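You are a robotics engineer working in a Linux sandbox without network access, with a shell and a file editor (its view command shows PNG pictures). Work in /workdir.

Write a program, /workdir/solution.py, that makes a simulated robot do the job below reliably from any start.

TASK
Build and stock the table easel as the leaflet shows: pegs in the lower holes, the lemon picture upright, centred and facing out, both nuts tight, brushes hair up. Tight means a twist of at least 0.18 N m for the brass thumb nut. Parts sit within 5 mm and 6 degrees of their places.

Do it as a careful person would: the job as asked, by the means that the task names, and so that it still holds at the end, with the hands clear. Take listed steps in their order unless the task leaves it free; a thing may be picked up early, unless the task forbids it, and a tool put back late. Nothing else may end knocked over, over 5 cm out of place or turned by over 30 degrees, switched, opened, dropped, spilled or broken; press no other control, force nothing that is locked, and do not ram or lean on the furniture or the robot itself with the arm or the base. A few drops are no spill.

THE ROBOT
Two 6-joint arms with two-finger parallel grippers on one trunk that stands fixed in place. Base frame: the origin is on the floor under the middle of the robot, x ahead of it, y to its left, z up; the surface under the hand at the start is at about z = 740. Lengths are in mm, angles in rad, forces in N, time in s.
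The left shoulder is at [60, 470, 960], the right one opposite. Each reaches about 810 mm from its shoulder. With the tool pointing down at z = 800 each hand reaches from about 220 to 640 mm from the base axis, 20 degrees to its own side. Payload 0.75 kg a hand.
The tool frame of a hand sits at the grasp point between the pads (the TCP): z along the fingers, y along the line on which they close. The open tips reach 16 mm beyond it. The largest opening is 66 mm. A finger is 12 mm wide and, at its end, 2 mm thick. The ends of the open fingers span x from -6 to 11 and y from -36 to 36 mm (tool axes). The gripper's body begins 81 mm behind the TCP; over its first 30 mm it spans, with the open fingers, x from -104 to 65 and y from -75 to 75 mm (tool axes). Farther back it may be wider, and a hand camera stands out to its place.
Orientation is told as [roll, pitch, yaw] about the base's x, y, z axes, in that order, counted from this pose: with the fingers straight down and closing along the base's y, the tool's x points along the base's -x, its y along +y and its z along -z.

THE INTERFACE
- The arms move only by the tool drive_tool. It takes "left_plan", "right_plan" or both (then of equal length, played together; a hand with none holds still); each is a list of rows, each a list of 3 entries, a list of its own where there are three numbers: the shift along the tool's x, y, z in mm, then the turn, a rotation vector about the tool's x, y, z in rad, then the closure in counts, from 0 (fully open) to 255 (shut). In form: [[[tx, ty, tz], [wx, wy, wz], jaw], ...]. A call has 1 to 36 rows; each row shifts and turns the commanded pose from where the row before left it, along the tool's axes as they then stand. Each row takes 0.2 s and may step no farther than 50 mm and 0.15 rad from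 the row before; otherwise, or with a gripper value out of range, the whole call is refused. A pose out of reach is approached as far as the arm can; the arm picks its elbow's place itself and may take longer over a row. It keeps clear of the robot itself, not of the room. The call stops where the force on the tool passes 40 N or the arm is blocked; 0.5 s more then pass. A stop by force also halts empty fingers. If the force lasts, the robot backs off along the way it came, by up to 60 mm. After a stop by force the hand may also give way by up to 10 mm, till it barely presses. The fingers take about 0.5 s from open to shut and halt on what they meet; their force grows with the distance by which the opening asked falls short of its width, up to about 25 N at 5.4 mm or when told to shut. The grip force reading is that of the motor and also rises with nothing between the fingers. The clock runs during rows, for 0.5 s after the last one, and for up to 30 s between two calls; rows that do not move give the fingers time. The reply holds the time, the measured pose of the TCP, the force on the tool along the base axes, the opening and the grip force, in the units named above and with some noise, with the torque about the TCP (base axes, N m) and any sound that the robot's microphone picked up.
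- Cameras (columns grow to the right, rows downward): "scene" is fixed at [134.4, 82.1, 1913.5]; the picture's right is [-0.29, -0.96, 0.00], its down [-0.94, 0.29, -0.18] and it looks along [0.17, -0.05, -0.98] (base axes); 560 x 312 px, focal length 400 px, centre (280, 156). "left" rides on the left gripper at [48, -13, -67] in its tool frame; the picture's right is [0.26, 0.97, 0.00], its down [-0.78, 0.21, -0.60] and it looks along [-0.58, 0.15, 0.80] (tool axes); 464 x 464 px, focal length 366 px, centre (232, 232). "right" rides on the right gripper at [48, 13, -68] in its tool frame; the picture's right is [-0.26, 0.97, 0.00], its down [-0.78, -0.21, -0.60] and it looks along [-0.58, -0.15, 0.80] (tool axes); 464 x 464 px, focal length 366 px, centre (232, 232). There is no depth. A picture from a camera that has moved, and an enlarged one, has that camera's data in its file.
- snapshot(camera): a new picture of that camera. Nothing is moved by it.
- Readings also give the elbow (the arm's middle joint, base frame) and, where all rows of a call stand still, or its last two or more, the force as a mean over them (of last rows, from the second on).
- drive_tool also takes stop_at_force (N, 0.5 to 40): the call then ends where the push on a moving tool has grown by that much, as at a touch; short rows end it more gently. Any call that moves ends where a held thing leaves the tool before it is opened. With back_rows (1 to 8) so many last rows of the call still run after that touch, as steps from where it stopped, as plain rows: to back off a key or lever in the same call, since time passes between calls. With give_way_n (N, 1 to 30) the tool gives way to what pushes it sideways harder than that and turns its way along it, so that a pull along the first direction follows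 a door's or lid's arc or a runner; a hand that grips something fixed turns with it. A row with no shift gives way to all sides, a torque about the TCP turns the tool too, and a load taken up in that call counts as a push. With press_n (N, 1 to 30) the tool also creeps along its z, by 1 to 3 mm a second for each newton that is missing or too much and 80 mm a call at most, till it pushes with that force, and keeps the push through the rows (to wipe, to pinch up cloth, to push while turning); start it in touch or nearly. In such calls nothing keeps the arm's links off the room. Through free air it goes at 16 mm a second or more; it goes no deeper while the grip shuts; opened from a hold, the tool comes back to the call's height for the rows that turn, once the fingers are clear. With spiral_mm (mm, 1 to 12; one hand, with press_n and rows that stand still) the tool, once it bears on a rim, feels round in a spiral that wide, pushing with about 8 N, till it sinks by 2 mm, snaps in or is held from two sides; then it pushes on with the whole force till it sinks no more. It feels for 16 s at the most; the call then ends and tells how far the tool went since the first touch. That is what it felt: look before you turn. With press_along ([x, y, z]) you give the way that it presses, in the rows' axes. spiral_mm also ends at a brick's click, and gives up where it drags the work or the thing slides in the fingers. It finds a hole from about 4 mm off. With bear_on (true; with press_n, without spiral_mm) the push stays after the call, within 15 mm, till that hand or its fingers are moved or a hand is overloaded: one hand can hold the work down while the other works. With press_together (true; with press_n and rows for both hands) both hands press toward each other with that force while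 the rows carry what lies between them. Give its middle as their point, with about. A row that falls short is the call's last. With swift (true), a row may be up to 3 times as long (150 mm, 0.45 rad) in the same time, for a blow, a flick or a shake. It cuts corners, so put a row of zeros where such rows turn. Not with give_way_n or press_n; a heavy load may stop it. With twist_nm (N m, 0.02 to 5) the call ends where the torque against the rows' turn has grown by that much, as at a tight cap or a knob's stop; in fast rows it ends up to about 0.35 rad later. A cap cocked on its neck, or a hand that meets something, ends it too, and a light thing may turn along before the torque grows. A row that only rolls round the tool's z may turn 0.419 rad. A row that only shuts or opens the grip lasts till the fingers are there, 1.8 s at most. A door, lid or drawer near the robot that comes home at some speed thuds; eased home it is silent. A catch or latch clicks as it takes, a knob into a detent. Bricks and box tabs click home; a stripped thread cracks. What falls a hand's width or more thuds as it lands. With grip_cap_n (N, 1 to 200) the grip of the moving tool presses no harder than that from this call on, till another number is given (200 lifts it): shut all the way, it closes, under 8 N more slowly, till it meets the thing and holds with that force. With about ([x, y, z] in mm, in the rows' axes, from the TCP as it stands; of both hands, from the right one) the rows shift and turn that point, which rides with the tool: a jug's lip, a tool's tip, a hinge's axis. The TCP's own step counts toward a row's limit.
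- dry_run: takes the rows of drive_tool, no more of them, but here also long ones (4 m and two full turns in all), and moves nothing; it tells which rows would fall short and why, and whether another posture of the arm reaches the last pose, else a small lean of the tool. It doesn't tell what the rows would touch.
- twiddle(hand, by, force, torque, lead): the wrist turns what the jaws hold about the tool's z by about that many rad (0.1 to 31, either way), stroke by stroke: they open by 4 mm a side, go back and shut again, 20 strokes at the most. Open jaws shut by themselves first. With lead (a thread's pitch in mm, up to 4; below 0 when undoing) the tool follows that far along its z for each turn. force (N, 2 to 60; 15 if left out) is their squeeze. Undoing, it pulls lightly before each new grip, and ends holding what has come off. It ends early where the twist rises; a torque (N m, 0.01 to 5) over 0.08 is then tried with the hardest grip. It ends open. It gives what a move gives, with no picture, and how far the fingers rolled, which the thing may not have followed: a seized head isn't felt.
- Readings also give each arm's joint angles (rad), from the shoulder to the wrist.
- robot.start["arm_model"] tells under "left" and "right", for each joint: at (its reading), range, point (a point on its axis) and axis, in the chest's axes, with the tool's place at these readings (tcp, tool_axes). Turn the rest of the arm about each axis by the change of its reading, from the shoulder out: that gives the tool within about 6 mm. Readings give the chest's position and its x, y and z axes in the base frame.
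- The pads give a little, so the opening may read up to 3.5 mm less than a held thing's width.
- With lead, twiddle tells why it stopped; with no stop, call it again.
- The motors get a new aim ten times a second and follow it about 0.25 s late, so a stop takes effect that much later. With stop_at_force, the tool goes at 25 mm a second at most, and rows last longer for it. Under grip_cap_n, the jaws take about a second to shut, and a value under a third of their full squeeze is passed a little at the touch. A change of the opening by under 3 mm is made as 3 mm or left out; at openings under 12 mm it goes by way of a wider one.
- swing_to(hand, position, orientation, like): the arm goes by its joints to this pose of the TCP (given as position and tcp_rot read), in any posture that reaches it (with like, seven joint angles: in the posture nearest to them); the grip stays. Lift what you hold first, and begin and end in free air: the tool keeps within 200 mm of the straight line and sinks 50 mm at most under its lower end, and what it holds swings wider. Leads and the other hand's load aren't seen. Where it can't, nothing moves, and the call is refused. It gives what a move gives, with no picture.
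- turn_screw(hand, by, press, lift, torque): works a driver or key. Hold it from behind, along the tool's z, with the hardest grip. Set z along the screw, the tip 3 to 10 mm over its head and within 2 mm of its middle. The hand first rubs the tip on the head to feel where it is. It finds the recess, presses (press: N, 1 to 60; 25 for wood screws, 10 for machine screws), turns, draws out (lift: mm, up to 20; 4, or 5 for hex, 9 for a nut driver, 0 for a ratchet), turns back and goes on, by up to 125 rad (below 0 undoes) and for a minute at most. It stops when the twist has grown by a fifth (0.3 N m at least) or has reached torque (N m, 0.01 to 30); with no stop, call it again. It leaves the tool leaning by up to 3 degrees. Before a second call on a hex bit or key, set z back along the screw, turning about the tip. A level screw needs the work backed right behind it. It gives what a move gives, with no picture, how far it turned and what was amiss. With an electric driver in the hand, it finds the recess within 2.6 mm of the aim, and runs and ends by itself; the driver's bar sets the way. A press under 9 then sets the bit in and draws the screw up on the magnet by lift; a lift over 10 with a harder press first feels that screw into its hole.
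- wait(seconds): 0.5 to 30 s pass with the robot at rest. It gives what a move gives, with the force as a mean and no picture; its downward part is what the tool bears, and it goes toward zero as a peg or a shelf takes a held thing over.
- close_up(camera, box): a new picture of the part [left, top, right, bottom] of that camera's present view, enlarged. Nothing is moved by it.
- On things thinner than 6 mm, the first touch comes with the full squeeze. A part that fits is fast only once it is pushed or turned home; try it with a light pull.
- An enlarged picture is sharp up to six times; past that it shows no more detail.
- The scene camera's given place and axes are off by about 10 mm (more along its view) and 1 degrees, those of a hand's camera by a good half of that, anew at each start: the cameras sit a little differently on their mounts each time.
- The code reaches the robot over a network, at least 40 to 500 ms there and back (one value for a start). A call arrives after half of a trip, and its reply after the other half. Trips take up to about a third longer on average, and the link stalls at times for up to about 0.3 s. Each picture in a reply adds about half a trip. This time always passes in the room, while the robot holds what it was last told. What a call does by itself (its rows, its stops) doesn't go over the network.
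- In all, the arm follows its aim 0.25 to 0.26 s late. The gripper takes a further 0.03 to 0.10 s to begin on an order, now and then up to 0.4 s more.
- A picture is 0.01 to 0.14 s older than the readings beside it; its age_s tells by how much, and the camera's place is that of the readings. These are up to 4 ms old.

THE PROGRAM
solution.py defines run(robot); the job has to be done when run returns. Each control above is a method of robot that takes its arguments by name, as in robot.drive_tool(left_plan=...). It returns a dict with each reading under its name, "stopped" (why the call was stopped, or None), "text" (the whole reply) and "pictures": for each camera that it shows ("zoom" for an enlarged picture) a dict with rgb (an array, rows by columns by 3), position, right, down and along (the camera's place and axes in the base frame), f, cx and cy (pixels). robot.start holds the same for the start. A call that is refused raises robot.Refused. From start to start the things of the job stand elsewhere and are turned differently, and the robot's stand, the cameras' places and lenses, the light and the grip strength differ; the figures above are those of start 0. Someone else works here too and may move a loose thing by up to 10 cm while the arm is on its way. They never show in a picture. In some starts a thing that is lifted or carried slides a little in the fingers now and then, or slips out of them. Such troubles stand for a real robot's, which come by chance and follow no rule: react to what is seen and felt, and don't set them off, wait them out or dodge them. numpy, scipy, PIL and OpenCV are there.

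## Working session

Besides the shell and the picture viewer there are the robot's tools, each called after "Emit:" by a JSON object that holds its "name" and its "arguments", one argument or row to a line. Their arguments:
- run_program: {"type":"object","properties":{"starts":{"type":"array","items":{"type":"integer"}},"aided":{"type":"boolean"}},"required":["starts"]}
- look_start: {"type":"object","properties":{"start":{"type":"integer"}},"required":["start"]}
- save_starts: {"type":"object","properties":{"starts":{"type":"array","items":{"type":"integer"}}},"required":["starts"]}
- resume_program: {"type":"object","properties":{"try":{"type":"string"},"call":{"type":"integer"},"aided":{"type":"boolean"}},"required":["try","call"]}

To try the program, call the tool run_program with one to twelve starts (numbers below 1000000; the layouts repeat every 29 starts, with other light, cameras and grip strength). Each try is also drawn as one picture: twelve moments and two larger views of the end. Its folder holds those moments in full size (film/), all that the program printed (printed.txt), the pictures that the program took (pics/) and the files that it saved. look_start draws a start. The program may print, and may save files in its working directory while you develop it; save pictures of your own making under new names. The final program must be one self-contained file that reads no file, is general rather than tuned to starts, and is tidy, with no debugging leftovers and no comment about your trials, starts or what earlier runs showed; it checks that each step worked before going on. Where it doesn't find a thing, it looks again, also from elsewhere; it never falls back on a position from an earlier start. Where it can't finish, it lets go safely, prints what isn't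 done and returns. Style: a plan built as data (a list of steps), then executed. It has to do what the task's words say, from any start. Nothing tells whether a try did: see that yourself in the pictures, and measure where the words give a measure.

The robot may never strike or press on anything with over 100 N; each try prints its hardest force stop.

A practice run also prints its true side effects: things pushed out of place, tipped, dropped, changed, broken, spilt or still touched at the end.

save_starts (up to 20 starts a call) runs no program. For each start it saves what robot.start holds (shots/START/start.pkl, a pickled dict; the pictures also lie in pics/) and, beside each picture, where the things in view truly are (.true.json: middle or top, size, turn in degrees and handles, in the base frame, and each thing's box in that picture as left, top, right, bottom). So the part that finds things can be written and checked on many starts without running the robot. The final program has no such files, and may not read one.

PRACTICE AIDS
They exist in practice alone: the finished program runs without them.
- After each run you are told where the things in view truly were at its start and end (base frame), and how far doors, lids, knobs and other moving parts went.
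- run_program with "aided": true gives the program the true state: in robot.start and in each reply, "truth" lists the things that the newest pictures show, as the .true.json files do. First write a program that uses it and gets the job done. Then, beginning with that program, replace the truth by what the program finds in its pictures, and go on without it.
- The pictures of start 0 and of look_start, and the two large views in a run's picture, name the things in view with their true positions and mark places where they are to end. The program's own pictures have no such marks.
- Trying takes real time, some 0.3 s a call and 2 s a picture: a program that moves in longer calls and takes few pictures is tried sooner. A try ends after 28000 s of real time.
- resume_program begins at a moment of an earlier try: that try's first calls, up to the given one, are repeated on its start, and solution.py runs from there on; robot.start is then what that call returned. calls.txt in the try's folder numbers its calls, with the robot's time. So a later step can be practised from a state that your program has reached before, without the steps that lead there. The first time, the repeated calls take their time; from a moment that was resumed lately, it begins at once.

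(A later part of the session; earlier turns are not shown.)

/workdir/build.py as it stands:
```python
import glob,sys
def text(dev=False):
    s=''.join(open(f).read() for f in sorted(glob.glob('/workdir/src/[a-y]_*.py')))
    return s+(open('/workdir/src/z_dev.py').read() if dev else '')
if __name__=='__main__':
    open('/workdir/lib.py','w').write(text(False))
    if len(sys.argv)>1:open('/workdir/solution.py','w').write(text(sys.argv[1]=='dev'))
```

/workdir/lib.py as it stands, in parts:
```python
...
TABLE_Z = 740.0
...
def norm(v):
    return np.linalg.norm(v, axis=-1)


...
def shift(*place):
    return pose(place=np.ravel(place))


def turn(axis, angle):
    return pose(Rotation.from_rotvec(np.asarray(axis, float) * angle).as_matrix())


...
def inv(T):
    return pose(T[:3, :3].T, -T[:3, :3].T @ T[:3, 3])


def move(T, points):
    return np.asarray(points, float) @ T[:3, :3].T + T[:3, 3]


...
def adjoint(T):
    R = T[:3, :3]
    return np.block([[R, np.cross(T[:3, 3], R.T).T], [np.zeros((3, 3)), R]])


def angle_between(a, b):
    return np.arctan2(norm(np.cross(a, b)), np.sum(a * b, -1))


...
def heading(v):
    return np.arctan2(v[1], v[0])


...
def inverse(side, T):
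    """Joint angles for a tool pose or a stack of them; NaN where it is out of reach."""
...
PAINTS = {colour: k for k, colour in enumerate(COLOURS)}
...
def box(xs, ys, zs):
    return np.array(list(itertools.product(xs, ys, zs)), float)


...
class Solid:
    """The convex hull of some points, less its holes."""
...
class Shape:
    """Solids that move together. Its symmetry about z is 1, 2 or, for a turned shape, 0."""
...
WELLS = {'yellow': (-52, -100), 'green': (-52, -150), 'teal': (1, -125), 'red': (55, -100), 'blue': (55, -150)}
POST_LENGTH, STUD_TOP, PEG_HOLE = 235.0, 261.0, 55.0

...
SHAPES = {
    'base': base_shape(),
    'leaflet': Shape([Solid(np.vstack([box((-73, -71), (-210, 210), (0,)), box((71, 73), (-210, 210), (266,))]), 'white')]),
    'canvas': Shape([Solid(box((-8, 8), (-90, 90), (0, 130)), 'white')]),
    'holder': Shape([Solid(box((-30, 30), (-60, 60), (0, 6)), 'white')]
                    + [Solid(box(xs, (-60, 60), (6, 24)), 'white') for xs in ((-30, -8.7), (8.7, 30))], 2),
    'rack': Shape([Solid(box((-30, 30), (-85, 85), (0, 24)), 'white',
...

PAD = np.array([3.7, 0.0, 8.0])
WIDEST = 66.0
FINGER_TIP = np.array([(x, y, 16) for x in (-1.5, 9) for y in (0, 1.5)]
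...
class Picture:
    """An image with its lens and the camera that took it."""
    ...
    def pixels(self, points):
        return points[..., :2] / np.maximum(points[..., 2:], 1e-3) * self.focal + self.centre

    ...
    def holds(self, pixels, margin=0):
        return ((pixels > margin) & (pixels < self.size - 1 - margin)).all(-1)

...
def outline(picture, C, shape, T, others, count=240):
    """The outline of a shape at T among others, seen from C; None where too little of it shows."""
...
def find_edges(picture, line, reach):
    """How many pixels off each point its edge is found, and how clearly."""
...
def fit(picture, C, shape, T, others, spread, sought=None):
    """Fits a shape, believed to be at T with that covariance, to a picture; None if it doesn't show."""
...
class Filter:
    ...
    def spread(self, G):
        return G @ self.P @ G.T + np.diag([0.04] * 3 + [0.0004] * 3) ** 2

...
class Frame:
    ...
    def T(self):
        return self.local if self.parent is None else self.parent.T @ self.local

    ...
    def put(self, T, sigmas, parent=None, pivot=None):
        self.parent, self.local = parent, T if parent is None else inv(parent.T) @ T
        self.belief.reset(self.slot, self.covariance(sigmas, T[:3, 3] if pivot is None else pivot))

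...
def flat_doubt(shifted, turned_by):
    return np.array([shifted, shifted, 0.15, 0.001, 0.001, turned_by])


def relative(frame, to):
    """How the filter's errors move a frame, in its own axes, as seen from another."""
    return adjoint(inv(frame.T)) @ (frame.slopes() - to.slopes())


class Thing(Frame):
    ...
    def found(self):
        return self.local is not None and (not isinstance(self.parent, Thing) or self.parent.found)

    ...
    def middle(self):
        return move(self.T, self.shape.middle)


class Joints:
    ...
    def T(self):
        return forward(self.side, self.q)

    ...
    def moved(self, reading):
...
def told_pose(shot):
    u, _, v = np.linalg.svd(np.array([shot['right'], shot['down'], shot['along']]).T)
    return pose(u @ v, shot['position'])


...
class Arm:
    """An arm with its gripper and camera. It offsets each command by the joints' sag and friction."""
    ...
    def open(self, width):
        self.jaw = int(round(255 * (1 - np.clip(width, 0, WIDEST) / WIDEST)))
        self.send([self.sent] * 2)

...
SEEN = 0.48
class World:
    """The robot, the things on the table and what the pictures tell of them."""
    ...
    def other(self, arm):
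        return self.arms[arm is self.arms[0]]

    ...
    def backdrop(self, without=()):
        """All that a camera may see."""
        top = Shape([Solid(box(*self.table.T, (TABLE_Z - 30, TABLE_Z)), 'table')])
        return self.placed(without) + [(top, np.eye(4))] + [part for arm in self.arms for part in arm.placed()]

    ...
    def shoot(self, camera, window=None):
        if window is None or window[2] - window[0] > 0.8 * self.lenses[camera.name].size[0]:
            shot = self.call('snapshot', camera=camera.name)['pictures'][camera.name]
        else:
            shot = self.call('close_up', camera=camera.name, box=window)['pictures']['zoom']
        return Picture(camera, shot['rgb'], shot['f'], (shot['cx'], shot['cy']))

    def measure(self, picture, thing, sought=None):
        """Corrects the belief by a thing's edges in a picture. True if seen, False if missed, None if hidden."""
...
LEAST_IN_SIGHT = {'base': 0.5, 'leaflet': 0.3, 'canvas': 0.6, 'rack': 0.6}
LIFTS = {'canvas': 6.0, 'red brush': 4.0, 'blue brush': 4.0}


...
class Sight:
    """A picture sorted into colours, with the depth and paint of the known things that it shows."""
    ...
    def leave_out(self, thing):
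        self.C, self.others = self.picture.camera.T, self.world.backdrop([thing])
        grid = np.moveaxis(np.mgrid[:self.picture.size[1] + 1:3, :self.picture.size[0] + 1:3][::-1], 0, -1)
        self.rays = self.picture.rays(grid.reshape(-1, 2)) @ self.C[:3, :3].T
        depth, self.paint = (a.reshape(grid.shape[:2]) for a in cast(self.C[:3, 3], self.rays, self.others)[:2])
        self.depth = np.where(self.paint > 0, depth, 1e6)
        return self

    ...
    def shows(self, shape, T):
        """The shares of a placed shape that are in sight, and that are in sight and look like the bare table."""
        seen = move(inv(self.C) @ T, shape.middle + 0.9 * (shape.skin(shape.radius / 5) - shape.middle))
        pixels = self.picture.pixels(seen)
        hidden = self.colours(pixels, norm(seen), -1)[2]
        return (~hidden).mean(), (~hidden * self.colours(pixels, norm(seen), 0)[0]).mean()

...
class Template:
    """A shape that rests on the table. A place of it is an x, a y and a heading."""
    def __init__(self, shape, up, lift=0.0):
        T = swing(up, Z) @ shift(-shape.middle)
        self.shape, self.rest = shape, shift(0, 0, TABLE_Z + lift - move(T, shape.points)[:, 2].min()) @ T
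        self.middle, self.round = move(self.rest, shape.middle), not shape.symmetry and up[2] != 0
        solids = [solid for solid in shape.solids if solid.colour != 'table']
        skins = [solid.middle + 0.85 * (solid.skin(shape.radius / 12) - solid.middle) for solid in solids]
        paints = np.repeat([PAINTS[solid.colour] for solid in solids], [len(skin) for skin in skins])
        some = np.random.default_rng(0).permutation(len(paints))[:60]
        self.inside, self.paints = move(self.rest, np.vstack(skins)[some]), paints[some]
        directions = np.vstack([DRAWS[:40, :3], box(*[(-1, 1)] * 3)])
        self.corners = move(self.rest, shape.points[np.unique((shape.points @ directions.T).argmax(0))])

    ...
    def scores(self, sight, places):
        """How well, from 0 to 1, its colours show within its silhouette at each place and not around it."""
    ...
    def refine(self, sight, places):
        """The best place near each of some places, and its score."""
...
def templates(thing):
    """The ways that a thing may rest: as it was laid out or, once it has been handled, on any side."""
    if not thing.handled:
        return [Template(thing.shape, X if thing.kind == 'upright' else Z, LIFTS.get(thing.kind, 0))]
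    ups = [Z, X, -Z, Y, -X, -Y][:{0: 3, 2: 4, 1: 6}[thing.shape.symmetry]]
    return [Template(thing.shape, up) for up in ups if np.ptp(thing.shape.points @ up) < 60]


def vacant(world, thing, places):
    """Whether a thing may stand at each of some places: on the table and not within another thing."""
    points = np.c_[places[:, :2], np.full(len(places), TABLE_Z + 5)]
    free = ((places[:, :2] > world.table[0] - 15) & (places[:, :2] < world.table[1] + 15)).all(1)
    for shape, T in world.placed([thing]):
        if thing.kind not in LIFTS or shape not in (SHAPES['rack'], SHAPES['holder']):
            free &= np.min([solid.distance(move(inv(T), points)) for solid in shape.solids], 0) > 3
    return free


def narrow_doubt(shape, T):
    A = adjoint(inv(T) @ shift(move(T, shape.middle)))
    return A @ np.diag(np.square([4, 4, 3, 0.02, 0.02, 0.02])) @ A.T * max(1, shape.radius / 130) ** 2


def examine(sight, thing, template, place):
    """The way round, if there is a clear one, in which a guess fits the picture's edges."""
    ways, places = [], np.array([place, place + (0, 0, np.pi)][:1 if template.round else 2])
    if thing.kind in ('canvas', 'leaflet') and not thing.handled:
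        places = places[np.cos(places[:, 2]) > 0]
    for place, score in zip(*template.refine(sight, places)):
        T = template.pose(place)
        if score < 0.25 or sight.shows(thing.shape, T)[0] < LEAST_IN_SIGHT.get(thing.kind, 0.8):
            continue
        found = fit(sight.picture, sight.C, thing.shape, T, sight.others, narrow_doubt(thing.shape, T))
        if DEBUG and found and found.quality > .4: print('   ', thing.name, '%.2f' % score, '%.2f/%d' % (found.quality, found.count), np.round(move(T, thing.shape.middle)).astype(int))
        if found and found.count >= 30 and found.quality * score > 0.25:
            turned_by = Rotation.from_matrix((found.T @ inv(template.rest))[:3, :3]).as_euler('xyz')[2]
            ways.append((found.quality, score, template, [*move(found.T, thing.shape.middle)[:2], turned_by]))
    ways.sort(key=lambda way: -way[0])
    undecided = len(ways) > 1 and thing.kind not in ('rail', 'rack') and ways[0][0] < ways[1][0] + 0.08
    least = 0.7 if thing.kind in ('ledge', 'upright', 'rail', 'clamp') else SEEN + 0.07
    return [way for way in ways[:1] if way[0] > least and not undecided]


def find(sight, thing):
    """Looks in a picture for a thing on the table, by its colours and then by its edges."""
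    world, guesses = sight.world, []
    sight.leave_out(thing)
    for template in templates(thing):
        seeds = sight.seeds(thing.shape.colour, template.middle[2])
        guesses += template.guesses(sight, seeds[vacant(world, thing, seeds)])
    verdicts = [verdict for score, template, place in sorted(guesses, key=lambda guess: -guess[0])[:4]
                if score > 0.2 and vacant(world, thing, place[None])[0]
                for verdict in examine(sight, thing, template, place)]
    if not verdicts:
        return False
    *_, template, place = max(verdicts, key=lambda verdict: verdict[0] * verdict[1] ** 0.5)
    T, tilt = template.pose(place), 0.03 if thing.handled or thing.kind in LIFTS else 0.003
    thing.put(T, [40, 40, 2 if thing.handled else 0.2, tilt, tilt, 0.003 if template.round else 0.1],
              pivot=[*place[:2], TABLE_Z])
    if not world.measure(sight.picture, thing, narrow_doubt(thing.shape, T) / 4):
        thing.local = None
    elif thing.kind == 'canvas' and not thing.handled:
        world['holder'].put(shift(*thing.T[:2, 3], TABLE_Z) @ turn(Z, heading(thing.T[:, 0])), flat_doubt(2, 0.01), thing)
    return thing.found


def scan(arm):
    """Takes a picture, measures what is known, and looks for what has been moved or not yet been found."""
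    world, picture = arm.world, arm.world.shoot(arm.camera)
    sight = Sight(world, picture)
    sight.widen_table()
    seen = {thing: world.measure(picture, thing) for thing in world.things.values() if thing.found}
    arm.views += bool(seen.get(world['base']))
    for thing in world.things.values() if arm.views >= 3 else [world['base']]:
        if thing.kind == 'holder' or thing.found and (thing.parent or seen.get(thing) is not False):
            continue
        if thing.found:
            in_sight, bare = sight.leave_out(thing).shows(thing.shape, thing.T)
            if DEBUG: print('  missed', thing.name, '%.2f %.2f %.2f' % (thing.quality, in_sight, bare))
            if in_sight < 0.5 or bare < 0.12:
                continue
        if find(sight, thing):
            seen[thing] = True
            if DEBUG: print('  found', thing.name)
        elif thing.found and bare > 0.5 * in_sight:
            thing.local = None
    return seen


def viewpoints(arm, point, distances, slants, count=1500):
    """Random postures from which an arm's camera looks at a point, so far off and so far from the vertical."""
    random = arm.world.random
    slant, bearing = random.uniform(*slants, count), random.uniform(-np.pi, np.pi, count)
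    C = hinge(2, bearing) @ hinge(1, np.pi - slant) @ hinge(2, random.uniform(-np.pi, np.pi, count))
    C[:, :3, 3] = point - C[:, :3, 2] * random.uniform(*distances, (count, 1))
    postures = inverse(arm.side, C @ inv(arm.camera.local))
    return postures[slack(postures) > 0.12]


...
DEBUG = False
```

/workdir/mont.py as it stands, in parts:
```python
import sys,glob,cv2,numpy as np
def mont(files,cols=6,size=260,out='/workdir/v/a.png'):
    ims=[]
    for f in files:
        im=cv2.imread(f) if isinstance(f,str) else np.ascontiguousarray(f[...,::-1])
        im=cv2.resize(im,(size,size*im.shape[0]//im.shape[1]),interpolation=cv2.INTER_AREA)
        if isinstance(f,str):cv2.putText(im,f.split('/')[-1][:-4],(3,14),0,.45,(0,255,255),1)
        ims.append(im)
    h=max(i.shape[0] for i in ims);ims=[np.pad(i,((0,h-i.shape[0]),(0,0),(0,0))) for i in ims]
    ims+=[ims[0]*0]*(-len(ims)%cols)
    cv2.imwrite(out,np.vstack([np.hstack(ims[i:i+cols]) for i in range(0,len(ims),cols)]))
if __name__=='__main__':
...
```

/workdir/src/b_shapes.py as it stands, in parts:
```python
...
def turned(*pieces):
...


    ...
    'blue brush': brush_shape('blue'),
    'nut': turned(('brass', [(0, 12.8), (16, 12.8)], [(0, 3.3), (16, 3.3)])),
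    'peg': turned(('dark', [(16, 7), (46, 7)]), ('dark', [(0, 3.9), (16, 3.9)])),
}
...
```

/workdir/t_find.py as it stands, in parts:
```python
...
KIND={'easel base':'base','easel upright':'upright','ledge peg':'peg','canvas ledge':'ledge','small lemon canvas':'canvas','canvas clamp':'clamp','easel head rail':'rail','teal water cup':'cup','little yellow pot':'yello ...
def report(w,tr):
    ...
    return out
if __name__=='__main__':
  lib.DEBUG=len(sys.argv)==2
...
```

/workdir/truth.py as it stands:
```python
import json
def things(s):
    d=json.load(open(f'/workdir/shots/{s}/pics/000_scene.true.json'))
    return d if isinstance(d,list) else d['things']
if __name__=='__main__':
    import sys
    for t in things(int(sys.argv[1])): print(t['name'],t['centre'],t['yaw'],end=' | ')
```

Emit:
{"name": "run_program", "arguments": {
  "starts": [9,11,16,2]
}}

```text
start 9: the program ran to its end; ended at 246 s after 58 calls; force stops 0; side effects: none; picture: runs/015_start9/film.png
truly, at the start (base frame, mm): easel upright middle [461.0, 364.0, 747.0], turned -93.0 degrees; ledge peg middle [497.0, -73.0, 763.0], turned -120.0 degrees; easel upright middle [477.0, 420.0, 747.0], turned -90.0 degrees; canvas ledge middle [385.0, 648.0, 750.0], turned 144.0 degrees; small lemon canvas middle [635.0, -165.0, 811.0], turned -79.0 degrees; canvas clamp middle [371.0, -94.0, 750.0], turned 7.0 degrees; easel head rail middle [404.0, 490.0, 747.0], turned 175.0 degrees; teal water cup middle [385.0, -327.0, 768.0], turned -91.0 degrees; little yellow pot middle [608.0, -312.0, 760.0], turned 74.0 degrees; little green pot middle [336.0, -180.0, 760.0], turned -105.0 degrees; short red brush middle [482.0, -293.0, 819.0], turned -84.0 degrees; short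 blue brush middle [478.0, -253.0, 819.0], turned -84.0 degrees; brass thumb nut middle [328.0, -274.0, 748.0], turned 25.0 degrees; brass thumb nut middle [570.0, -56.0, 748.0], turned 22.0 degrees; peg holder middle [476.0, -233.0, 752.0], turned -84.0 degrees; easel base middle [514.0, 150.0, 767.0], turned -90.0 degrees
truly, at the end (base frame, mm): easel upright middle [461.0, 364.0, 747.0], turned -93.0 degrees; ledge peg middle [497.0, -73.0, 763.0], turned -120.0 degrees; easel upright middle [477.0, 420.0, 747.0], turned -90.0 degrees; ledge peg middle [284.0, 89.0, 763.0], turned -136.0 degrees; canvas ledge middle [385.0, 648.0, 750.0], turned 144.0 degrees; small lemon canvas middle [635.0, -165.0, 811.0], turned -79.0 degrees; canvas clamp middle [371.0, -94.0, 750.0], turned 7.0 degrees; easel head rail middle [404.0, 490.0, 747.0], turned 175.0 degrees; teal water cup middle [385.0, -327.0, 768.0], turned -91.0 degrees; little yellow pot middle [608.0, -312.0, 760.0], turned 74.0 degrees; little green pot middle [336.0, -180.0, 760.0], turned -105.0 degrees; short red brush middle [482.0, -293.0, 819.0], turned -84.0 degrees; short blue brush middle [478.0, -253.0, 819.0], turned -84.0 degrees; brass thumb nut middle [328.0, -274.0, 748.0], turned 25.0 degrees; brass thumb nut middle [570.0, -56.0, 748.0], turned 22.0 degrees; easel base middle [514.0, 150.0, 767.0], turned -90.0 degrees
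{'swing_to': [2, 1.3658177852630615, 0], 'drive_tool': [34, 132.86079573631287, 822], 'snapshot': [22, 23.869566917419434, 0]} 47.405057321
[22] 211 [ 249.  -458.6  882.9  762. ] [array([-0.1, -0.1,  0.3, -0.1, -0.6, -2.1]), array([-1.6, -0.5,  0.8,  4.7, -1.3, -1.9])]
base [514.3 151.  767.4] -90 | leaflet [712.  437.8 873.8] -92 | canvas [ 641.6 -193.9  811. ] -79 | holder [ 641.8 -194.   752. ] -79 | rack [ 476.3 -232.9  752. ] -264 | ledge [384.4 648.1 750.3] -216 | upright 1 [460.2 365.2 746.4] -93 | upright 2 [476.9 421.  746.4] -90 | rail [404.  491.3 746.5] -185 | clamp [371.1 -93.2 749.7] 7 | cup [ 384.8 -328.6  768. ] -54 | yellow pot [ 608.7 -312.4  759.8] -191 | green pot [ 336.4 -179.3  759.9] 36 | red brush [ 482.5 -292.7  819.4] -162 | blue brush [ 478.4 -252.9  819.5] -82 | nut 1 [569.7 -55.  747.5] -239 | nut 2 [ 327.6 -273.8  747.7] -105 | peg 1 [283.8  90.8 763. ] -202 | peg 2 [497.1 -72.6 762.9] 0

start 11: the program ran to its end; ended at 491 s after 112 calls; force stops 0; side effects: none; picture: runs/015_start11/film.png
truly, at the start (base frame, mm): easel upright middle [486.0, 279.0, 747.0], turned -86.0 degrees; ledge peg middle [455.0, -106.0, 763.0], turned -1.0 degrees; easel upright middle [498.0, 341.0, 747.0], turned -94.0 degrees; ledge peg middle [392.0, -511.0, 763.0], turned -162.0 degrees; canvas ledge middle [448.0, 477.0, 750.0], turned 162.0 degrees; small lemon canvas middle [744.0, -158.0, 811.0], turned -115.0 degrees; canvas clamp middle [393.0, 101.0, 750.0], turned -124.0 degrees; easel head rail middle [494.0, 390.0, 747.0], turned 0.0 degrees; teal water cup middle [589.0, -440.0, 768.0], turned -157.0 degrees; little yellow pot middle [389.0, -150.0, 760.0], turned -15.0 degrees; little green pot middle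 [449.0, -198.0, 760.0], turned -150.0 degrees; short red brush middle [542.0, -356.0, 819.0], turned -81.0 degrees; short blue brush middle [536.0, -317.0, 819.0], turned -81.0 degrees; brass thumb nut middle [444.0, -316.0, 748.0], turned -102.0 degrees; brass thumb nut middle [360.0, -218.0, 748.0], turned 135.0 degrees; easel base middle [564.0, 50.0, 767.0], turned -90.0 degrees
truly, at the end (base frame, mm): easel upright middle [486.0, 279.0, 747.0], turned -86.0 degrees; ledge peg middle [455.0, -106.0, 763.0], turned -1.0 degrees; easel upright middle [498.0, 341.0, 747.0], turned -94.0 degrees; canvas ledge middle [448.0, 477.0, 750.0], turned 162.0 degrees; small lemon canvas middle [744.0, -158.0, 811.0], turned -115.0 degrees; canvas clamp middle [393.0, 101.0, 750.0], turned -124.0 degrees; easel head rail middle [494.0, 390.0, 747.0], turned 0.0 degrees; teal water cup middle [589.0, -440.0, 768.0], turned -157.0 degrees; little yellow pot middle [389.0, -150.0, 760.0], turned -15.0 degrees; little green pot middle [449.0, -198.0, 760.0], turned -150.0 degrees; brass thumb nut middle [360.0, -218.0, 748.0], turned 135.0 degrees; easel base middle [564.0, 50.0, 767.0], turned -90.0 degrees
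{'swing_to': [2, 1.207784652709961, 0], 'drive_tool': [70, 264.3761365413666, 1736], 'snapshot': [40, 43.968756675720215, 0]} 62.515389658
[40] 377 [ 278.9 -566.1  932.4  664.5] [array([-2.4, -0.1,  0.1,  6.1,  0.8, -0.2]), array([ 0.2, -0. ,  0.4, -0.3, -1. ,  3.2])]
base [562.6  49.1 767.5] -90 | leaflet [764.8 363.4 873.7] -83 | canvas [ 744.3 -158.3  809.8] -115 | holder [ 744.1 -158.5  750.7] -115 | rack [ 533.3 -298.5  751.9] -81 | ledge [443.8 475.7 750.5] -198 | upright 1 [493.8 339.8 746.6] -93 | upright 2 [482.6 278.3 746.7] -85 | rail [490.2 389.1 746.6] -180 | clamp [390.9  99.  749.8] -124 | cup [ 591.  -440.9  768.2] 50 | yellow pot [ 388.8 -152.2  760.1] -220 | green pot [ 448.6 -200.2  760.2] -68 | red brush [ 543.2 -357.6  819.4] -141 | blue brush [ 536.7 -318.1  819.3] 9 | nut 1 [ 360.  -220.8  747.7] -222 | nut 2 [ 444.9 -318.6  747.5] 23 | peg 1 [ 393.9 -512.3  762.9] -72 | peg 2 [ 454.3 -107.7  762.9] 79

start 16: the program ran to its end; ended at 1093 s after 289 calls; force stops 0; side effects: none; picture: runs/015_start16/film.png
truly, at the start (base frame, mm): easel upright middle [450.0, 417.0, 747.0], turned -87.0 degrees; ledge peg middle [632.0, 205.0, 763.0], turned -112.0 degrees; easel upright middle [457.0, 472.0, 747.0], turned -91.0 degrees; ledge peg middle [524.0, -74.0, 763.0], turned -86.0 degrees; canvas ledge middle [403.0, 685.0, 750.0], turned -90.0 degrees; small lemon canvas middle [662.0, -68.0, 811.0], turned -78.0 degrees; canvas clamp middle [360.0, -45.0, 750.0], turned -8.0 degrees; easel head rail middle [461.0, 545.0, 747.0], turned 178.0 degrees; teal water cup middle [307.0, -156.0, 768.0], turned -149.0 degrees; little yellow pot middle [627.0, -300.0, 760.0], turned 15.0 degrees; little green pot middle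 [323.0, 136.0, 760.0], turned -6.0 degrees; short red brush middle [432.0, -246.0, 819.0], turned -89.0 degrees; short blue brush middle [431.0, -206.0, 819.0], turned -89.0 degrees; brass thumb nut middle [635.0, 66.0, 748.0], turned 70.0 degrees; brass thumb nut middle [345.0, -260.0, 748.0], turned 58.0 degrees; peg holder middle [430.0, -186.0, 752.0], turned -89.0 degrees
truly, at the end (base frame, mm): easel upright middle [450.0, 417.0, 747.0], turned -87.0 degrees; ledge peg middle [632.0, 205.0, 763.0], turned -112.0 degrees; easel upright middle [457.0, 472.0, 747.0], turned -91.0 degrees; ledge peg middle [524.0, -74.0, 763.0], turned -86.0 degrees; canvas ledge middle [403.0, 685.0, 750.0], turned -90.0 degrees; small lemon canvas middle [662.0, -68.0, 811.0], turned -78.0 degrees; canvas clamp middle [360.0, -45.0, 750.0], turned -8.0 degrees; easel head rail middle [461.0, 545.0, 747.0], turned 178.0 degrees; teal water cup middle [307.0, -156.0, 768.0], turned -149.0 degrees; little yellow pot middle [627.0, -300.0, 760.0], turned 15.0 degrees; little green pot middle [323.0, 136.0, 760.0], turned -6.0 degrees; short red brush middle [432.0, -246.0, 819.0], turned -89.0 degrees; short blue brush middle [431.0, -206.0, 819.0], turned -89.0 degrees; brass thumb nut middle [635.0, 66.0, 748.0], turned 70.0 degrees; brass thumb nut middle [345.0, -260.0, 748.0], turned 58.0 degrees
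{'swing_to': [2, 1.3461322784423828, 0], 'drive_tool': [181, 557.3390121459961, 4261], 'snapshot': [106, 91.39626026153564, 0]} 114.88694433
[106] 772 [ 240.  -415.2  932.2  814.8] [array([ 0.4, -0.4,  0.6, -1.2, -2.7,  3.1]), array([-1.1, -0.5,  0.7,  3.3, -2.9,  3.2])]
base [520.9 200.5 767.8] -90 | leaflet [713.9 475.7 874.7] -90 | rack [ 436.9 -185.6  752.2] -269 | ledge [409.7 685.5 749.8] -90 | upright 1 [456.3 417.6 746.3] -87 | upright 2 [437.6 473.3 746.4] 89 | rail [467.5 545.7 746.3] -2 | clamp [366.8 -45.  749.5] -8 | cup [ 313.6 -155.5  768.3] 55 | yellow pot [ 634.6 -299.7  760.3] -242 | green pot [329.7 136.9 759.3] -239 | red brush [ 438.4 -245.6  819.3] -6 | blue brush [ 437.5 -205.7  819.4] -7 | nut 1 [641.6  66.  746.9] -82 | nut 2 [ 351.9 -259.4  747.5] -254 | peg 1 [639.5 205.5 763.8] -258 | peg 2 [531.8 -73.2 763. ] -188

start 2: the program ran to its end; ended at 1283 s after 315 calls; force stops 0; side effects: none; picture: runs/015_start2/film.png
truly, at the start (base frame, mm): easel upright middle [429.0, 322.0, 747.0], turned -86.0 degrees; ledge peg middle [504.0, -401.0, 763.0], turned 162.0 degrees; easel upright middle [434.0, 373.0, 747.0], turned -89.0 degrees; ledge peg middle [369.0, -394.0, 763.0], turned 0.0 degrees; canvas ledge middle [454.0, 450.0, 750.0], turned 7.0 degrees; small lemon canvas middle [701.0, -142.0, 811.0], turned -54.0 degrees; canvas clamp middle [385.0, -131.0, 750.0], turned -3.0 degrees; easel head rail middle [547.0, 597.0, 747.0], turned -158.0 degrees; teal water cup middle [304.0, -241.0, 768.0], turned -91.0 degrees; little yellow pot middle [297.0, 2.0, 760.0], turned 87.0 degrees; little green pot middle [378.0, -228.0, 760.0], turned -163.0 degrees; short red brush middle [462.0, -323.0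, 819.0], turned -94.0 degrees; short blue brush middle [464.0, -283.0, 819.0], turned -94.0 degrees; brass thumb nut middle [551.0, -269.0, 748.0], turned -65.0 degrees; brass thumb nut middle [719.0, -286.0, 748.0], turned 15.0 degrees; peg holder middle [466.0, -263.0, 752.0], turned -94.0 degrees
truly, at the end (base frame, mm): easel upright middle [429.0, 322.0, 747.0], turned -86.0 degrees; ledge peg middle [504.0, -401.0, 763.0], turned 162.0 degrees; easel upright middle [434.0, 373.0, 747.0], turned -89.0 degrees; ledge peg middle [369.0, -394.0, 763.0], turned 0.0 degrees; canvas ledge middle [454.0, 450.0, 750.0], turned 7.0 degrees; small lemon canvas middle [701.0, -142.0, 811.0], turned -54.0 degrees; canvas clamp middle [385.0, -131.0, 750.0], turned -3.0 degrees; easel head rail middle [547.0, 597.0, 747.0], turned -158.0 degrees; teal water cup middle [304.0, -241.0, 768.0], turned -91.0 degrees; little yellow pot middle [297.0, 2.0, 760.0], turned 87.0 degrees; little green pot middle [378.0, -228.0, 760.0], turned -163.0 degrees; short red brush middle [462.0, -323.0, 819.0], turned -94.0 degrees; short blue brush middle [464.0, -283.0, 819.0], turned -94.0 degrees; brass thumb nut middle [551.0, -269.0, 748.0], turned -65.0 degrees; brass thumb nut middle [719.0, -286.0, 748.0], turned 15.0 degrees
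{'swing_to': [2, 1.260303020477295, 0], 'drive_tool': [206, 629.1721866130829, 4936], 'snapshot': [107, 98.09778165817261, 0]} 107.583623893
[107] 841 [ 238.7 -524.9  943.9  713.5] [array([ 0.7,  0.1, -0.2, -1.7, -0.1,  2.8]), array([-1.2, -0. , -0.2,  2.6,  1.6,  1. ])]
base [513.2  99.2 767.9] -90 | leaflet [764.4 373.  874.3] -84 | rack [ 462.8 -264.5  752. ] 86 | ledge [454.7 450.5 749.8] 7 | upright 1 [429.1 321.9 746.3] -86 | upright 2 [434.2 373.7 746.3] -89 | rail [548.6 597.1 746.3] -159 | clamp [ 382.5 -131.4  749.5] -3 | cup [ 301.4 -241.3  768.2] -126 | yellow pot [295.5   2.5 759.7] -210 | green pot [ 375.5 -229.   759.9] -126 | red brush [ 458.2 -324.3  819.6] -150 | blue brush [ 461.2 -284.4  819.4] 15 | nut 1 [ 715.9 -288.9  748. ] -69 | nut 2 [ 548.3 -270.1  747.7] -60 | peg 1 [ 364.7 -395.   762.8] -157 | peg 2 [ 500. -403.  763.] -202
```

```bash
cd /workdir; cat > replay.py <<'EOF'
import sys,glob,json,pickle,time,lib
from lib import *
from truth import things
from t_find import report
from fake import overlay
np.set_printoptions(precision=1,suppress=True,linewidth=220)
class Rep:
    def __init__(s,run):
        s.n=int(run.split('start')[1]);s.start=pickle.load(open(f'/workdir/shots/{s.n}/start.pkl','rb'))
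        s.files=[f for f in sorted(glob.glob(f'/workdir/runs/{run}/pics/*.png')) if '/000_' not in f]
    def snapshot(s,camera):return dict(pictures={camera:s.shot})
def steps(run):
    R=Rep(run);w=World(R);M=[a.camera.local.copy() for a in w.arms]
    for k,f in enumerate(R.files):
        R.shot=json.load(open(f[:-3]+'json'));R.shot['rgb']=cv2.imread(f)[...,::-1].copy();i=int('right' in f);a=w.arms[i]
        a.joints.moved(inverse(a.side,told_pose(R.shot)@inv(M[i])));w.arms[1-i].joints.reading=Arm.PARKED
        yield k,w,a,R
if __name__=='__main__':
  for run in sys.argv[2:]:
    when={};t=time.time();lib.DEBUG=sys.argv[1]=='v'
    for k,w,a,R in steps(run):
        if lib.DEBUG:print('pic',k,a.name)
        scan(a)
        for th in w.things.values():
            if th.found:when.setdefault(th.name,k)
        if all(th.found for th in w.things.values()) or k>45:break
    print(run,report(w,things(R.n)),k,round(time.time()-t),{n:k for n,k in when.items() if k>12 or n=='base'})
EOF
export OMP_NUM_THREADS=1; python3 replay.py v 015_start16 > /tmp/a.txt & python3 replay.py v 015_start2 015_start9 > /tmp/b.txt; wait; grep -hE "pic|canvas|upright|leaflet|start" /tmp/a.txt /tmp/b.txt | tr '\n' ';' | sed 's/  */ /g; s/pic [0-9]* [a-z]*;\(pic\)/\1/g; s/pic [0-9]* [a-z]*;\(pic\)/\1/g; s/pic [0-9]* [a-z]*;\(pic\)/\1/g' | cut -c1-5000
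```

```text
pic 5 left; upright 1 0.81 0.48/284 [477 415 747]; upright 1 0.72 0.51/310 [450 411 747]; upright 1 0.72 0.50/266 [445 411 747]; upright 1 0.81 0.47/330 [478 415 747]; upright 2 0.81 0.46/322 [475 415 747]; upright 2 0.70 0.52/310 [444 411 747]; upright 2 0.73 0.52/311 [445 411 747]; upright 2 0.81 0.49/296 [474 414 747];pic 7 left; upright 1 0.84 0.47/460 [472 414 747]; upright 1 0.77 0.47/451 [442 412 747]; upright 1 0.77 0.46/463 [444 412 747]; upright 1 0.84 0.46/456 [474 415 747]; upright 1 0.66 0.49/381 [487 467 747]; upright 1 0.63 0.92/245 [455 469 747]; found upright 1; upright 2 0.84 0.45/459 [473 415 747]; upright 2 0.77 0.45/462 [444 412 747]; upright 2 0.77 0.46/460 [443 413 747]; upright 2 0.83 0.48/458 [472 415 747];pic 8 left; upright 2 0.82 0.92/441 [459 409 747]; upright 2 0.69 0.51/433 [449 406 747]; upright 2 0.69 0.71/441 [427 406 747]; upright 2 0.81 0.93/442 [456 409 747]; found upright 2;pic 9 left; leaflet 0.33 1.00/282 [699 424 873]; found leaflet;pic 14 right; missed leaflet 0.33 0.18 0.02;pic 16 right; missed leaflet 0.38 0.06 0.00;pic 23 left; missed leaflet 0.34 0.38 0.04;pic 29 left; missed leaflet 0.47 0.08 0.01; canvas 0.55 0.83/345 [660 -61 811]; found canvas;pic 30 left; missed canvas 0.46 0.13 0.02;pic 33 right;015_start16 [] 33 64 {'base': 0, 'nut 2': 15, 'clamp': 17, 'red brush': 17, 'yellow pot': 18, 'blue brush': 18, 'ledge': 20, 'rail': 20, 'canvas': 29, 'holder': 29};pic 7 left; upright 1 0.89 0.89/324 [443 326 747]; found upright 1;pic 9 left; canvas 0.41 0.44/124 [685 347 811]; upright 2 0.72 0.82/298 [446 378 747]; upright 2 0.64 0.41/237 [477 440 747]; found upright 2;pic 17 right;pic 20 left; leaflet 0.43 1.00/188 [749 366 873]; found leaflet;pic 28 right;pic 36 right;pic 44 left;pic 46 right;015_start2 ['canvas:MISSING',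 'holder:MISSING'] 46 59 {'base': 4, 'clamp': 14, 'red brush': 16, 'blue brush': 16, 'nut 2': 16, 'peg 1': 16, 'peg 2': 17, 'cup': 18, 'ledge': 19, 'rail': 19, 'leaflet': 20};pic 4 left; upright 1 0.77 0.50/326 [479 363 747]; upright 1 0.77 0.48/328 [478 363 747]; upright 2 0.77 0.51/331 [479 363 747]; upright 2 0.77 0.50/324 [479 363 747];pic 5 left; upright 2 0.39 0.52/394 [554 415 747];pic 6 left; leaflet 0.48 0.65/220 [680 387 873]; found leaflet; upright 1 0.89 0.86/276 [466 356 747]; upright 1 0.84 0.57/353 [472 411 747]; upright 1 0.85 0.50/355 [470 410 747]; upright 1 0.95 0.75/257 [482 412 747]; upright 1 0.76 0.47/358 [403 479 747]; upright 1 0.75 0.43/373 [403 479 747]; found upright 1; upright 2 0.95 0.76/255 [482 413 747]; upright 2 0.84 0.54/351 [471 412 747]; upright 2 0.76 0.59/365 [414 479 747]; upright 2 0.84 0.65/369 [449 410 747]; upright 2 0.94 0.76/253 [482 413 747]; upright 2 0.75 0.46/370 [401 480 747]; found upright 2;pic 7 left; missed upright 1 0.47 1.00 0.01;pic 15 right; canvas 0.70 0.49/181 [ 643 -181 811];pic 17 left; canvas 0.39 0.40/110 [252 237 811];pic 21 left;015_start9 ['canvas:MISSING', 'holder:MISSING', 'peg 2:269mm,0deg'] 21 44 {'base': 1, 'yellow pot': 13, 'blue brush': 13, 'clamp': 14, 'green pot': 14, 'nut 2': 14, 'red brush': 15, 'peg 2': 16, 'ledge': 17, 'cup': 21};
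```

```bash
cd /workdir; cat > /tmp/dbg.py <<'EOF'
import sys;sys.path.insert(0,'/workdir')
from replay import *
from t_find import KIND
from mont import mont
ims=[];cv=[]
for run in('015_start2','015_start16'):
  for k,w,a,R in steps(run):
    if k>34:break
    scan(a)
    if k==14 and not w['canvas'].found:
        t=[t for t in things(R.n) if 'lemon' in t['name']][0];w['canvas'].put(shift(t['centre'])@turn(Z,np.radians(t['yaw']+90))@shift(0,0,-65),flat_doubt(6,.02))
    if k<15:continue
    pic=w.shoot(a.camera);S=Sight(w,pic)
    th=w['canvas']
    if th.found:
        sh=S.leave_out(th).shows(th.shape,th.T)[0]
        if sh>.55:
            tp=templates(th)[0];pl=np.array([[*th.middle[:2],heading(th.T[:,0])]]);p2,s2=tp.refine(S,pl);w.measure(pic,th)
            print('canvas',k,'sight %.2f score %.2f -> %.2f'%(sh,tp.scores(S,pl)[0],s2[0]),(p2-pl)*[1,1,57],'q %.2f'%(th.quality or 0))
    for n in('nut 1','nut 2','peg 1','peg 2','cup'):
        th=w[n]
        if not th.found:continue
        f=fit(pic,a.camera.T,th.shape,th.T,w.backdrop([th]),w.belief.spread(relative(th,a.camera)))
        if f and f.quality<.5 and f.count>30 and len(ims)<16:
            O=outline(pic,a.camera.T,th.shape,f.T,w.backdrop([th]));c=O.pixels.mean(0).astype(int);r=int(th.shape.radius*O.scale)+5;sc=190/(2*r)
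            M=np.float32([[sc,0,95-sc*c[0]],[0,sc,95-sc*c[1]]]);im=cv2.warpAffine(pic.rgb,M,(190,190),flags=cv2.INTER_CUBIC)
            e,cl=find_edges(pic,O,3)
            for p,ee,cc in zip(O.pixels@M[:,:2].T+M[:,2],e,cl):cv2.circle(im,tuple(int(round(x)) for x in p),1,(0,0,255) if abs(ee)<.85 and cc>.3 else (255,0,255),-1)
            ims.append(im)
mont(ims,8,190)
EOF
OMP_NUM_THREADS=1 python3 /tmp/dbg.py
```

```text
canvas 17 sight 0.98 score 0.39 -> 0.47 [[-1.9 -4.4  3. ]] q 0.67
canvas 24 sight 0.89 score 0.26 -> 0.46 [[-6.8 22.   5.6]] q 0.62
canvas 28 sight 1.00 score 0.18 -> 0.36 [[16.8 40.  31.1]] q 0.76
canvas 31 sight 1.00 score 0.24 -> 0.43 [[-23.9  -0.9 -15.7]] q 0.76
canvas 16 sight 0.73 score 0.24 -> 0.57 [[-15.1  16.6 -14.4]] q 0.40
canvas 17 sight 0.89 score 0.17 -> 0.23 [[-41.7 -13.4   1.1]] q 0.80
canvas 18 sight 0.94 score 0.37 -> 0.51 [[-2.9 -6.7  0.6]] q 0.70
canvas 24 sight 0.65 score 0.25 -> 0.41 [[ 4.7  4.8 19.8]] q 0.47
canvas 28 sight 1.00 score 0.17 -> 0.22 [[-10.8  -1.3  -3. ]] q 0.81
canvas 29 sight 1.00 score 0.40 -> 0.55 [[-7.5  8.3 -2.3]] q 0.81
canvas 33 sight 1.00 score 0.39 -> 0.55 [[-7.1  0.9  2.8]] q 0.55
```

View /workdir/v/a.png

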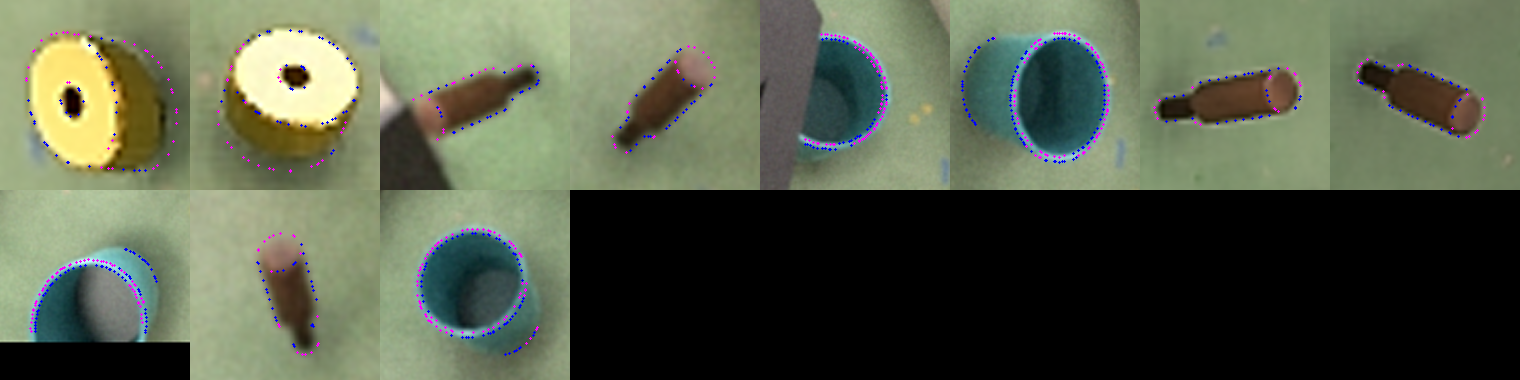

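```bash
cd /workdir; python3 - <<'EOF'
p='src/g_find.py';s=open(p).read()
s=s.replace("""    A = adjoint(inv(T) @ shift(move(T, shape.middle)))
    return A @ np.diag(np.square([4, 4, 3, 0.02, 0.02, 0.02])) @ A.T * max(1, shape.radius / 130) ** 2
""","""    \"\"\"How far off a pose may be that was found by colours alone.\"\"\"
    A, size = adjoint(shift(shape.middle)), shape.high - shape.low
    up, loose = np.abs(T[2, :3]), 2.5 if shape.colour == 'white' else 1
    return A @ np.diag(np.square(np.r_[3 + (1 - up) * (size / 22 + loose), 0.02 + 0.02 * loose * up])) @ A.T
""")
s=s.replace("""        some = np.random.default_rng(0).permutation(len(paints))[:60]
""","""        paints[::2][paints[::2] == PAINTS['white']] = PAINTS['print']
        some = np.random.default_rng(0).permutation(len(paints))[:60]
""")
s=s.replace("""        return [Template(thing.shape, X if thing.kind == 'upright' else Z, LIFTS.get(thing.kind, 0))]
""","""        shape = CANVAS_IN_HOLDER if thing.kind == 'canvas' else thing.shape
        return [Template(shape, X if thing.kind == 'upright' else Z, 4 * thing.kind.endswith('brush'))]
""")
s=s.replace("LIFTS = {'canvas': 6.0, 'red brush': 4.0, 'blue brush': 4.0}\n","STANDS = {'canvas': 'holder', 'red brush': 'rack', 'blue brush': 'rack'}\n")
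s=s.replace("if thing.kind not in LIFTS or shape not in (SHAPES['rack'], SHAPES['holder']):","if shape is not SHAPES.get(STANDS.get(thing.kind)):")
s=s.replace("thing.kind in LIFTS","thing.kind in STANDS")
s=s.replace("found = fit(sight.picture, sight.C, thing.shape, T, sight.others, narrow_doubt(thing.shape, T))","found = fit(sight.picture, sight.C, template.shape, T, sight.others, narrow_doubt(thing.shape, T))")
s=s.replace("found.quality * score > 0.25","found.quality * score ** 0.5 > 0.38").replace("if score < 0.25 or","if score < 0.2 or")
s=s.replace("least = 0.7 if thing.kind in ('ledge', 'upright', 'rail', 'clamp') else SEEN + 0.07\n    return [way for way in ways[:1] if way[0] > least and not undecided]","return [way for way in ways[:1] if way[0] > CONVINCING.get(thing.kind, 0.55) and not undecided]")
s=s.replace("STANDS = {","CONVINCING = {'ledge': 0.72, 'upright': 0.77, 'rail': 0.72, 'clamp': 0.72, 'canvas': 0.62}\nSTANDS = {")
s=s.replace("[*move(found.T, thing.shape.middle)[:2], turned_by]","[*move(found.T, template.shape.middle)[:2], turned_by]")
s=s.replace("""    if not world.measure(sight.picture, thing, narrow_doubt(thing.shape, T) / 4):
        thing.local = None
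    elif thing.kind == 'canvas' and not thing.handled:
        world['holder'].put(shift(*thing.T[:2, 3], TABLE_Z) @ turn(Z, heading(thing.T[:, 0])), flat_doubt(2, 0.01), thing)
""","""    if template.shape is CANVAS_IN_HOLDER:
        world['holder'].put(T @ shift(0, 0, -HOLDER_FLOOR), flat_doubt(1.5, 0.01), thing)
    if not world.measure(sight.picture, thing, narrow_doubt(thing.shape, T) / 9):
        thing.local = None
""")
s=s.replace("self.C, self.others = self.picture.camera.T, self.world.backdrop([thing])","with_it = [other for other in self.world.things.values() if other is thing or other.parent is thing]\n        self.C, self.others = self.picture.camera.T, self.world.backdrop(with_it)")
a=s.index("    for thing in world.things.values() if arm.views");b=s.index("def viewpoints")
s=s[:a]+'''    for thing in world.things.values() if arm.views >= 3 else [world['base']]:
        if thing.kind == 'holder' or thing.found and (thing.parent or seen.get(thing, None) is None):
            continue
        if thing.found:
            if seen[thing] and thing.quality > CONVINCING.get(thing.kind, 0):
                continue
            in_sight, bare = sight.leave_out(thing).shows(thing.shape, thing.T)
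            if DEBUG and in_sight > .5: print('  missed', thing.name, '%.2f %.2f %.2f' % (thing.quality, in_sight, bare))
            if in_sight < 0.5 or bare < 0.12 and (in_sight < 0.8 or not thing.shape.symmetry):
                continue
        if find(sight, thing):
            seen[thing] = True
            if DEBUG: print('  found', thing.name)
        elif thing.found and bare > 0.5 * in_sight:
            thing.local = None
    return seen


'''+s[b:]
open(p,'w').write(s)
p='src/b_shapes.py';s=open(p).read()
s=s.replace("    'hair':","    'print': ((0.15, 0.2, 0.15), (0.3, 0.15, 0.45)),\n    'hair':")
s=s.replace("""
PAD = np""","""CANVAS_IN_HOLDER = Shape(SHAPES['canvas'].solids
                         + [Solid(solid.points - HOLDER_FLOOR * Z, 'white') for solid in SHAPES['holder'].solids], 2)

PAD = np""").replace("POST_LENGTH, STUD_TOP, PEG_HOLE = 235.0, 261.0, 55.0","POST_LENGTH, STUD_TOP, PEG_HOLE, HOLDER_FLOOR = 235.0, 261.0, 55.0, 6.0")
s=s.replace("box((-30, 30), (-60, 60), (0, 6))","box((-29.5, 29.5), (-59.5, 59.5), (0, HOLDER_FLOOR))").replace("box(xs, (-60, 60), (6, 24))","box(xs, (-60, 60), (0, 24))")
open(p,'w').write(s)
EOF
python3 build.py; export OMP_NUM_THREADS=1; python3 replay.py q 015_start16 015_start11 014_start3 & python3 replay.py q 015_start2 015_start9; wait
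python3 - <<'EOF'
import pickle,sys
from lib import *
from mont import mont
from truth import things
D=pickle.load(open('runs/005_start0/geo0.pkl','rb'));print(len(D),[type(x) for x in D[0]]);out=[]
for d in D:
    p=[x for x in d if isinstance(x,dict) and 'rgb' in x]
    if not p:continue
    p=p[0];C=told_pose(p);pic=Picture(None,p['rgb'],p['f'],(p['cx'],p['cy']))
    for t in things(0):
        if 'nut' in t['name'] or 'ledge peg' in t['name']:
            v=move(inv(C),t['centre']);px=pic.pixels(v)
            if v[2]>0 and pic.holds(px,20):out.append((p['f']/norm(v),np.degrees(angle_between(Z,C[:3,3]-t['centre'])),t['name'],pic,px))
out.sort(key=lambda o:-o[0]*np.sin(np.radians(o[1])));ims=[]
for s,a,n,pic,c in out[:6]:
    print(round(s,1),round(a),n);sc=5/s;ims.append(cv2.warpAffine(pic.rgb,np.float32([[sc,0,190-sc*c[0]],[0,sc,190-sc*c[1]]]),(380,380),flags=cv2.INTER_CUBIC))
mont(ims,6,260)
EOF
```

```text
015_start2 [] 18 56 {'base': 1, 'leaflet': 14, 'red brush': 16, 'blue brush': 16, 'nut 2': 16, 'peg 1': 16, 'peg 2': 16, 'canvas': 17, 'holder': 17, 'upright 2': 18, 'cup': 18}
015_start9 ['leaflet:MISSING', 'cup:MISSING', 'peg 2:269mm,0deg'] 21 55 {'base': 1, 'yellow pot': 13, 'blue brush': 13, 'green pot': 14, 'nut 2': 14, 'red brush': 15, 'peg 2': 16, 'ledge': 17}
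015_start16 [] 30 74 {'base': 0, 'clamp': 17, 'red brush': 17, 'blue brush': 17, 'nut 2': 17, 'yellow pot': 18, 'ledge': 20, 'rail': 20, 'leaflet': 30}
015_start11 [] 29 68 {'base': 0, 'red brush': 13, 'blue brush': 13, 'leaflet': 16, 'ledge': 16, 'peg 2': 20, 'cup': 22}
014_start3 [] 27 69 {'base': 2, 'blue brush': 13, 'canvas': 14, 'holder': 14, 'nut 1': 14, 'leaflet': 15, 'nut 2': 21, 'yellow pot': 25, 'peg 2': 25, 'upright 2': 27}
45 [<class 'str'>, <class 'NoneType'>, <class 'NoneType'>, <class 'dict'>]
4.5 52 ledge peg
5.1 26 brass thumb nut
2.3 46 ledge peg
1.7 52 ledge peg
1.3 49 brass thumb nut
1.9 26 brass thumb nut
```

View /workdir/v/a.png

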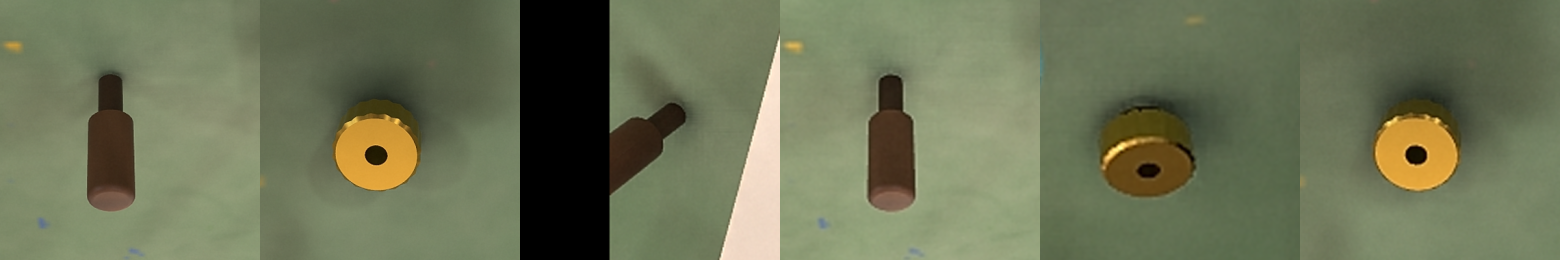

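```bash
cd /workdir; python3 - <<'EOF'
p='src/b_shapes.py';s=open(p).read()
s=s.replace("turned(('brass', [(0, 12.8), (16, 12.8)], [(0, 3.3), (16, 3.3)]))","turned(('brass', [(5, 12.7), (15.8, 12.7)], [(5, 3.3), (15.8, 3.3)]), ('brass', [(0, 8), (5, 8)], [(0, 3.3), (5, 3.3)]))")
s=s.replace("turned(('dark', [(16, 7), (46, 7)]), ('dark', [(0, 3.9), (16, 3.9)]))","turned(('dark', [(16, 6), (17, 6.9), (44.8, 6.9), (46, 5.8)]), ('dark', [(0, 3.3), (0.7, 3.8), (16, 3.8)]))")
open(p,'w').write(s)
EOF
python3 build.py; export OMP_NUM_THREADS=1; python3 replay.py v 015_start9 | grep -E "pic|peg|nut|cup|leaf|start" | tr '\n' ';' | sed 's/  */ /g'
```

```text
pic 0 left;pic 1 left;pic 2 left;pic 3 left;pic 4 left; peg 1 0.46 0.87/40 [500 -78 763]; found peg 1;pic 5 left; leaflet 0.35 0.43/90 [630 283 873];pic 6 left;pic 7 left;pic 8 right;pic 9 right;pic 10 right; nut 1 0.87 0.72/83 [571 -52 748]; found nut 1;pic 11 right;pic 12 right; nut 2 0.66 0.41/36 [400 403 748];pic 13 right;pic 14 right; nut 2 0.84 0.79/28 [ 330 -274 748];pic 15 right; nut 2 0.93 0.80/67 [ 328 -273 748]; found nut 2;pic 16 right; peg 2 0.58 1.00/37 [286 93 763]; found peg 2;pic 17 left;pic 18 left; leaflet 0.45 1.00/237 [704 434 873]; found leaflet;pic 19 left;pic 20 left;pic 21 left; cup 0.90 0.69/97 [ 385 -330 768]; found cup;015_start9 ['peg 2:269mm,0deg'] 21 51 {'base': 1, 'yellow pot': 13, 'green pot': 14, 'red brush': 15, 'blue brush': 15, 'nut 2': 15, 'peg 2': 16, 'ledge': 17, 'leaflet': 18, 'cup': 21};
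```

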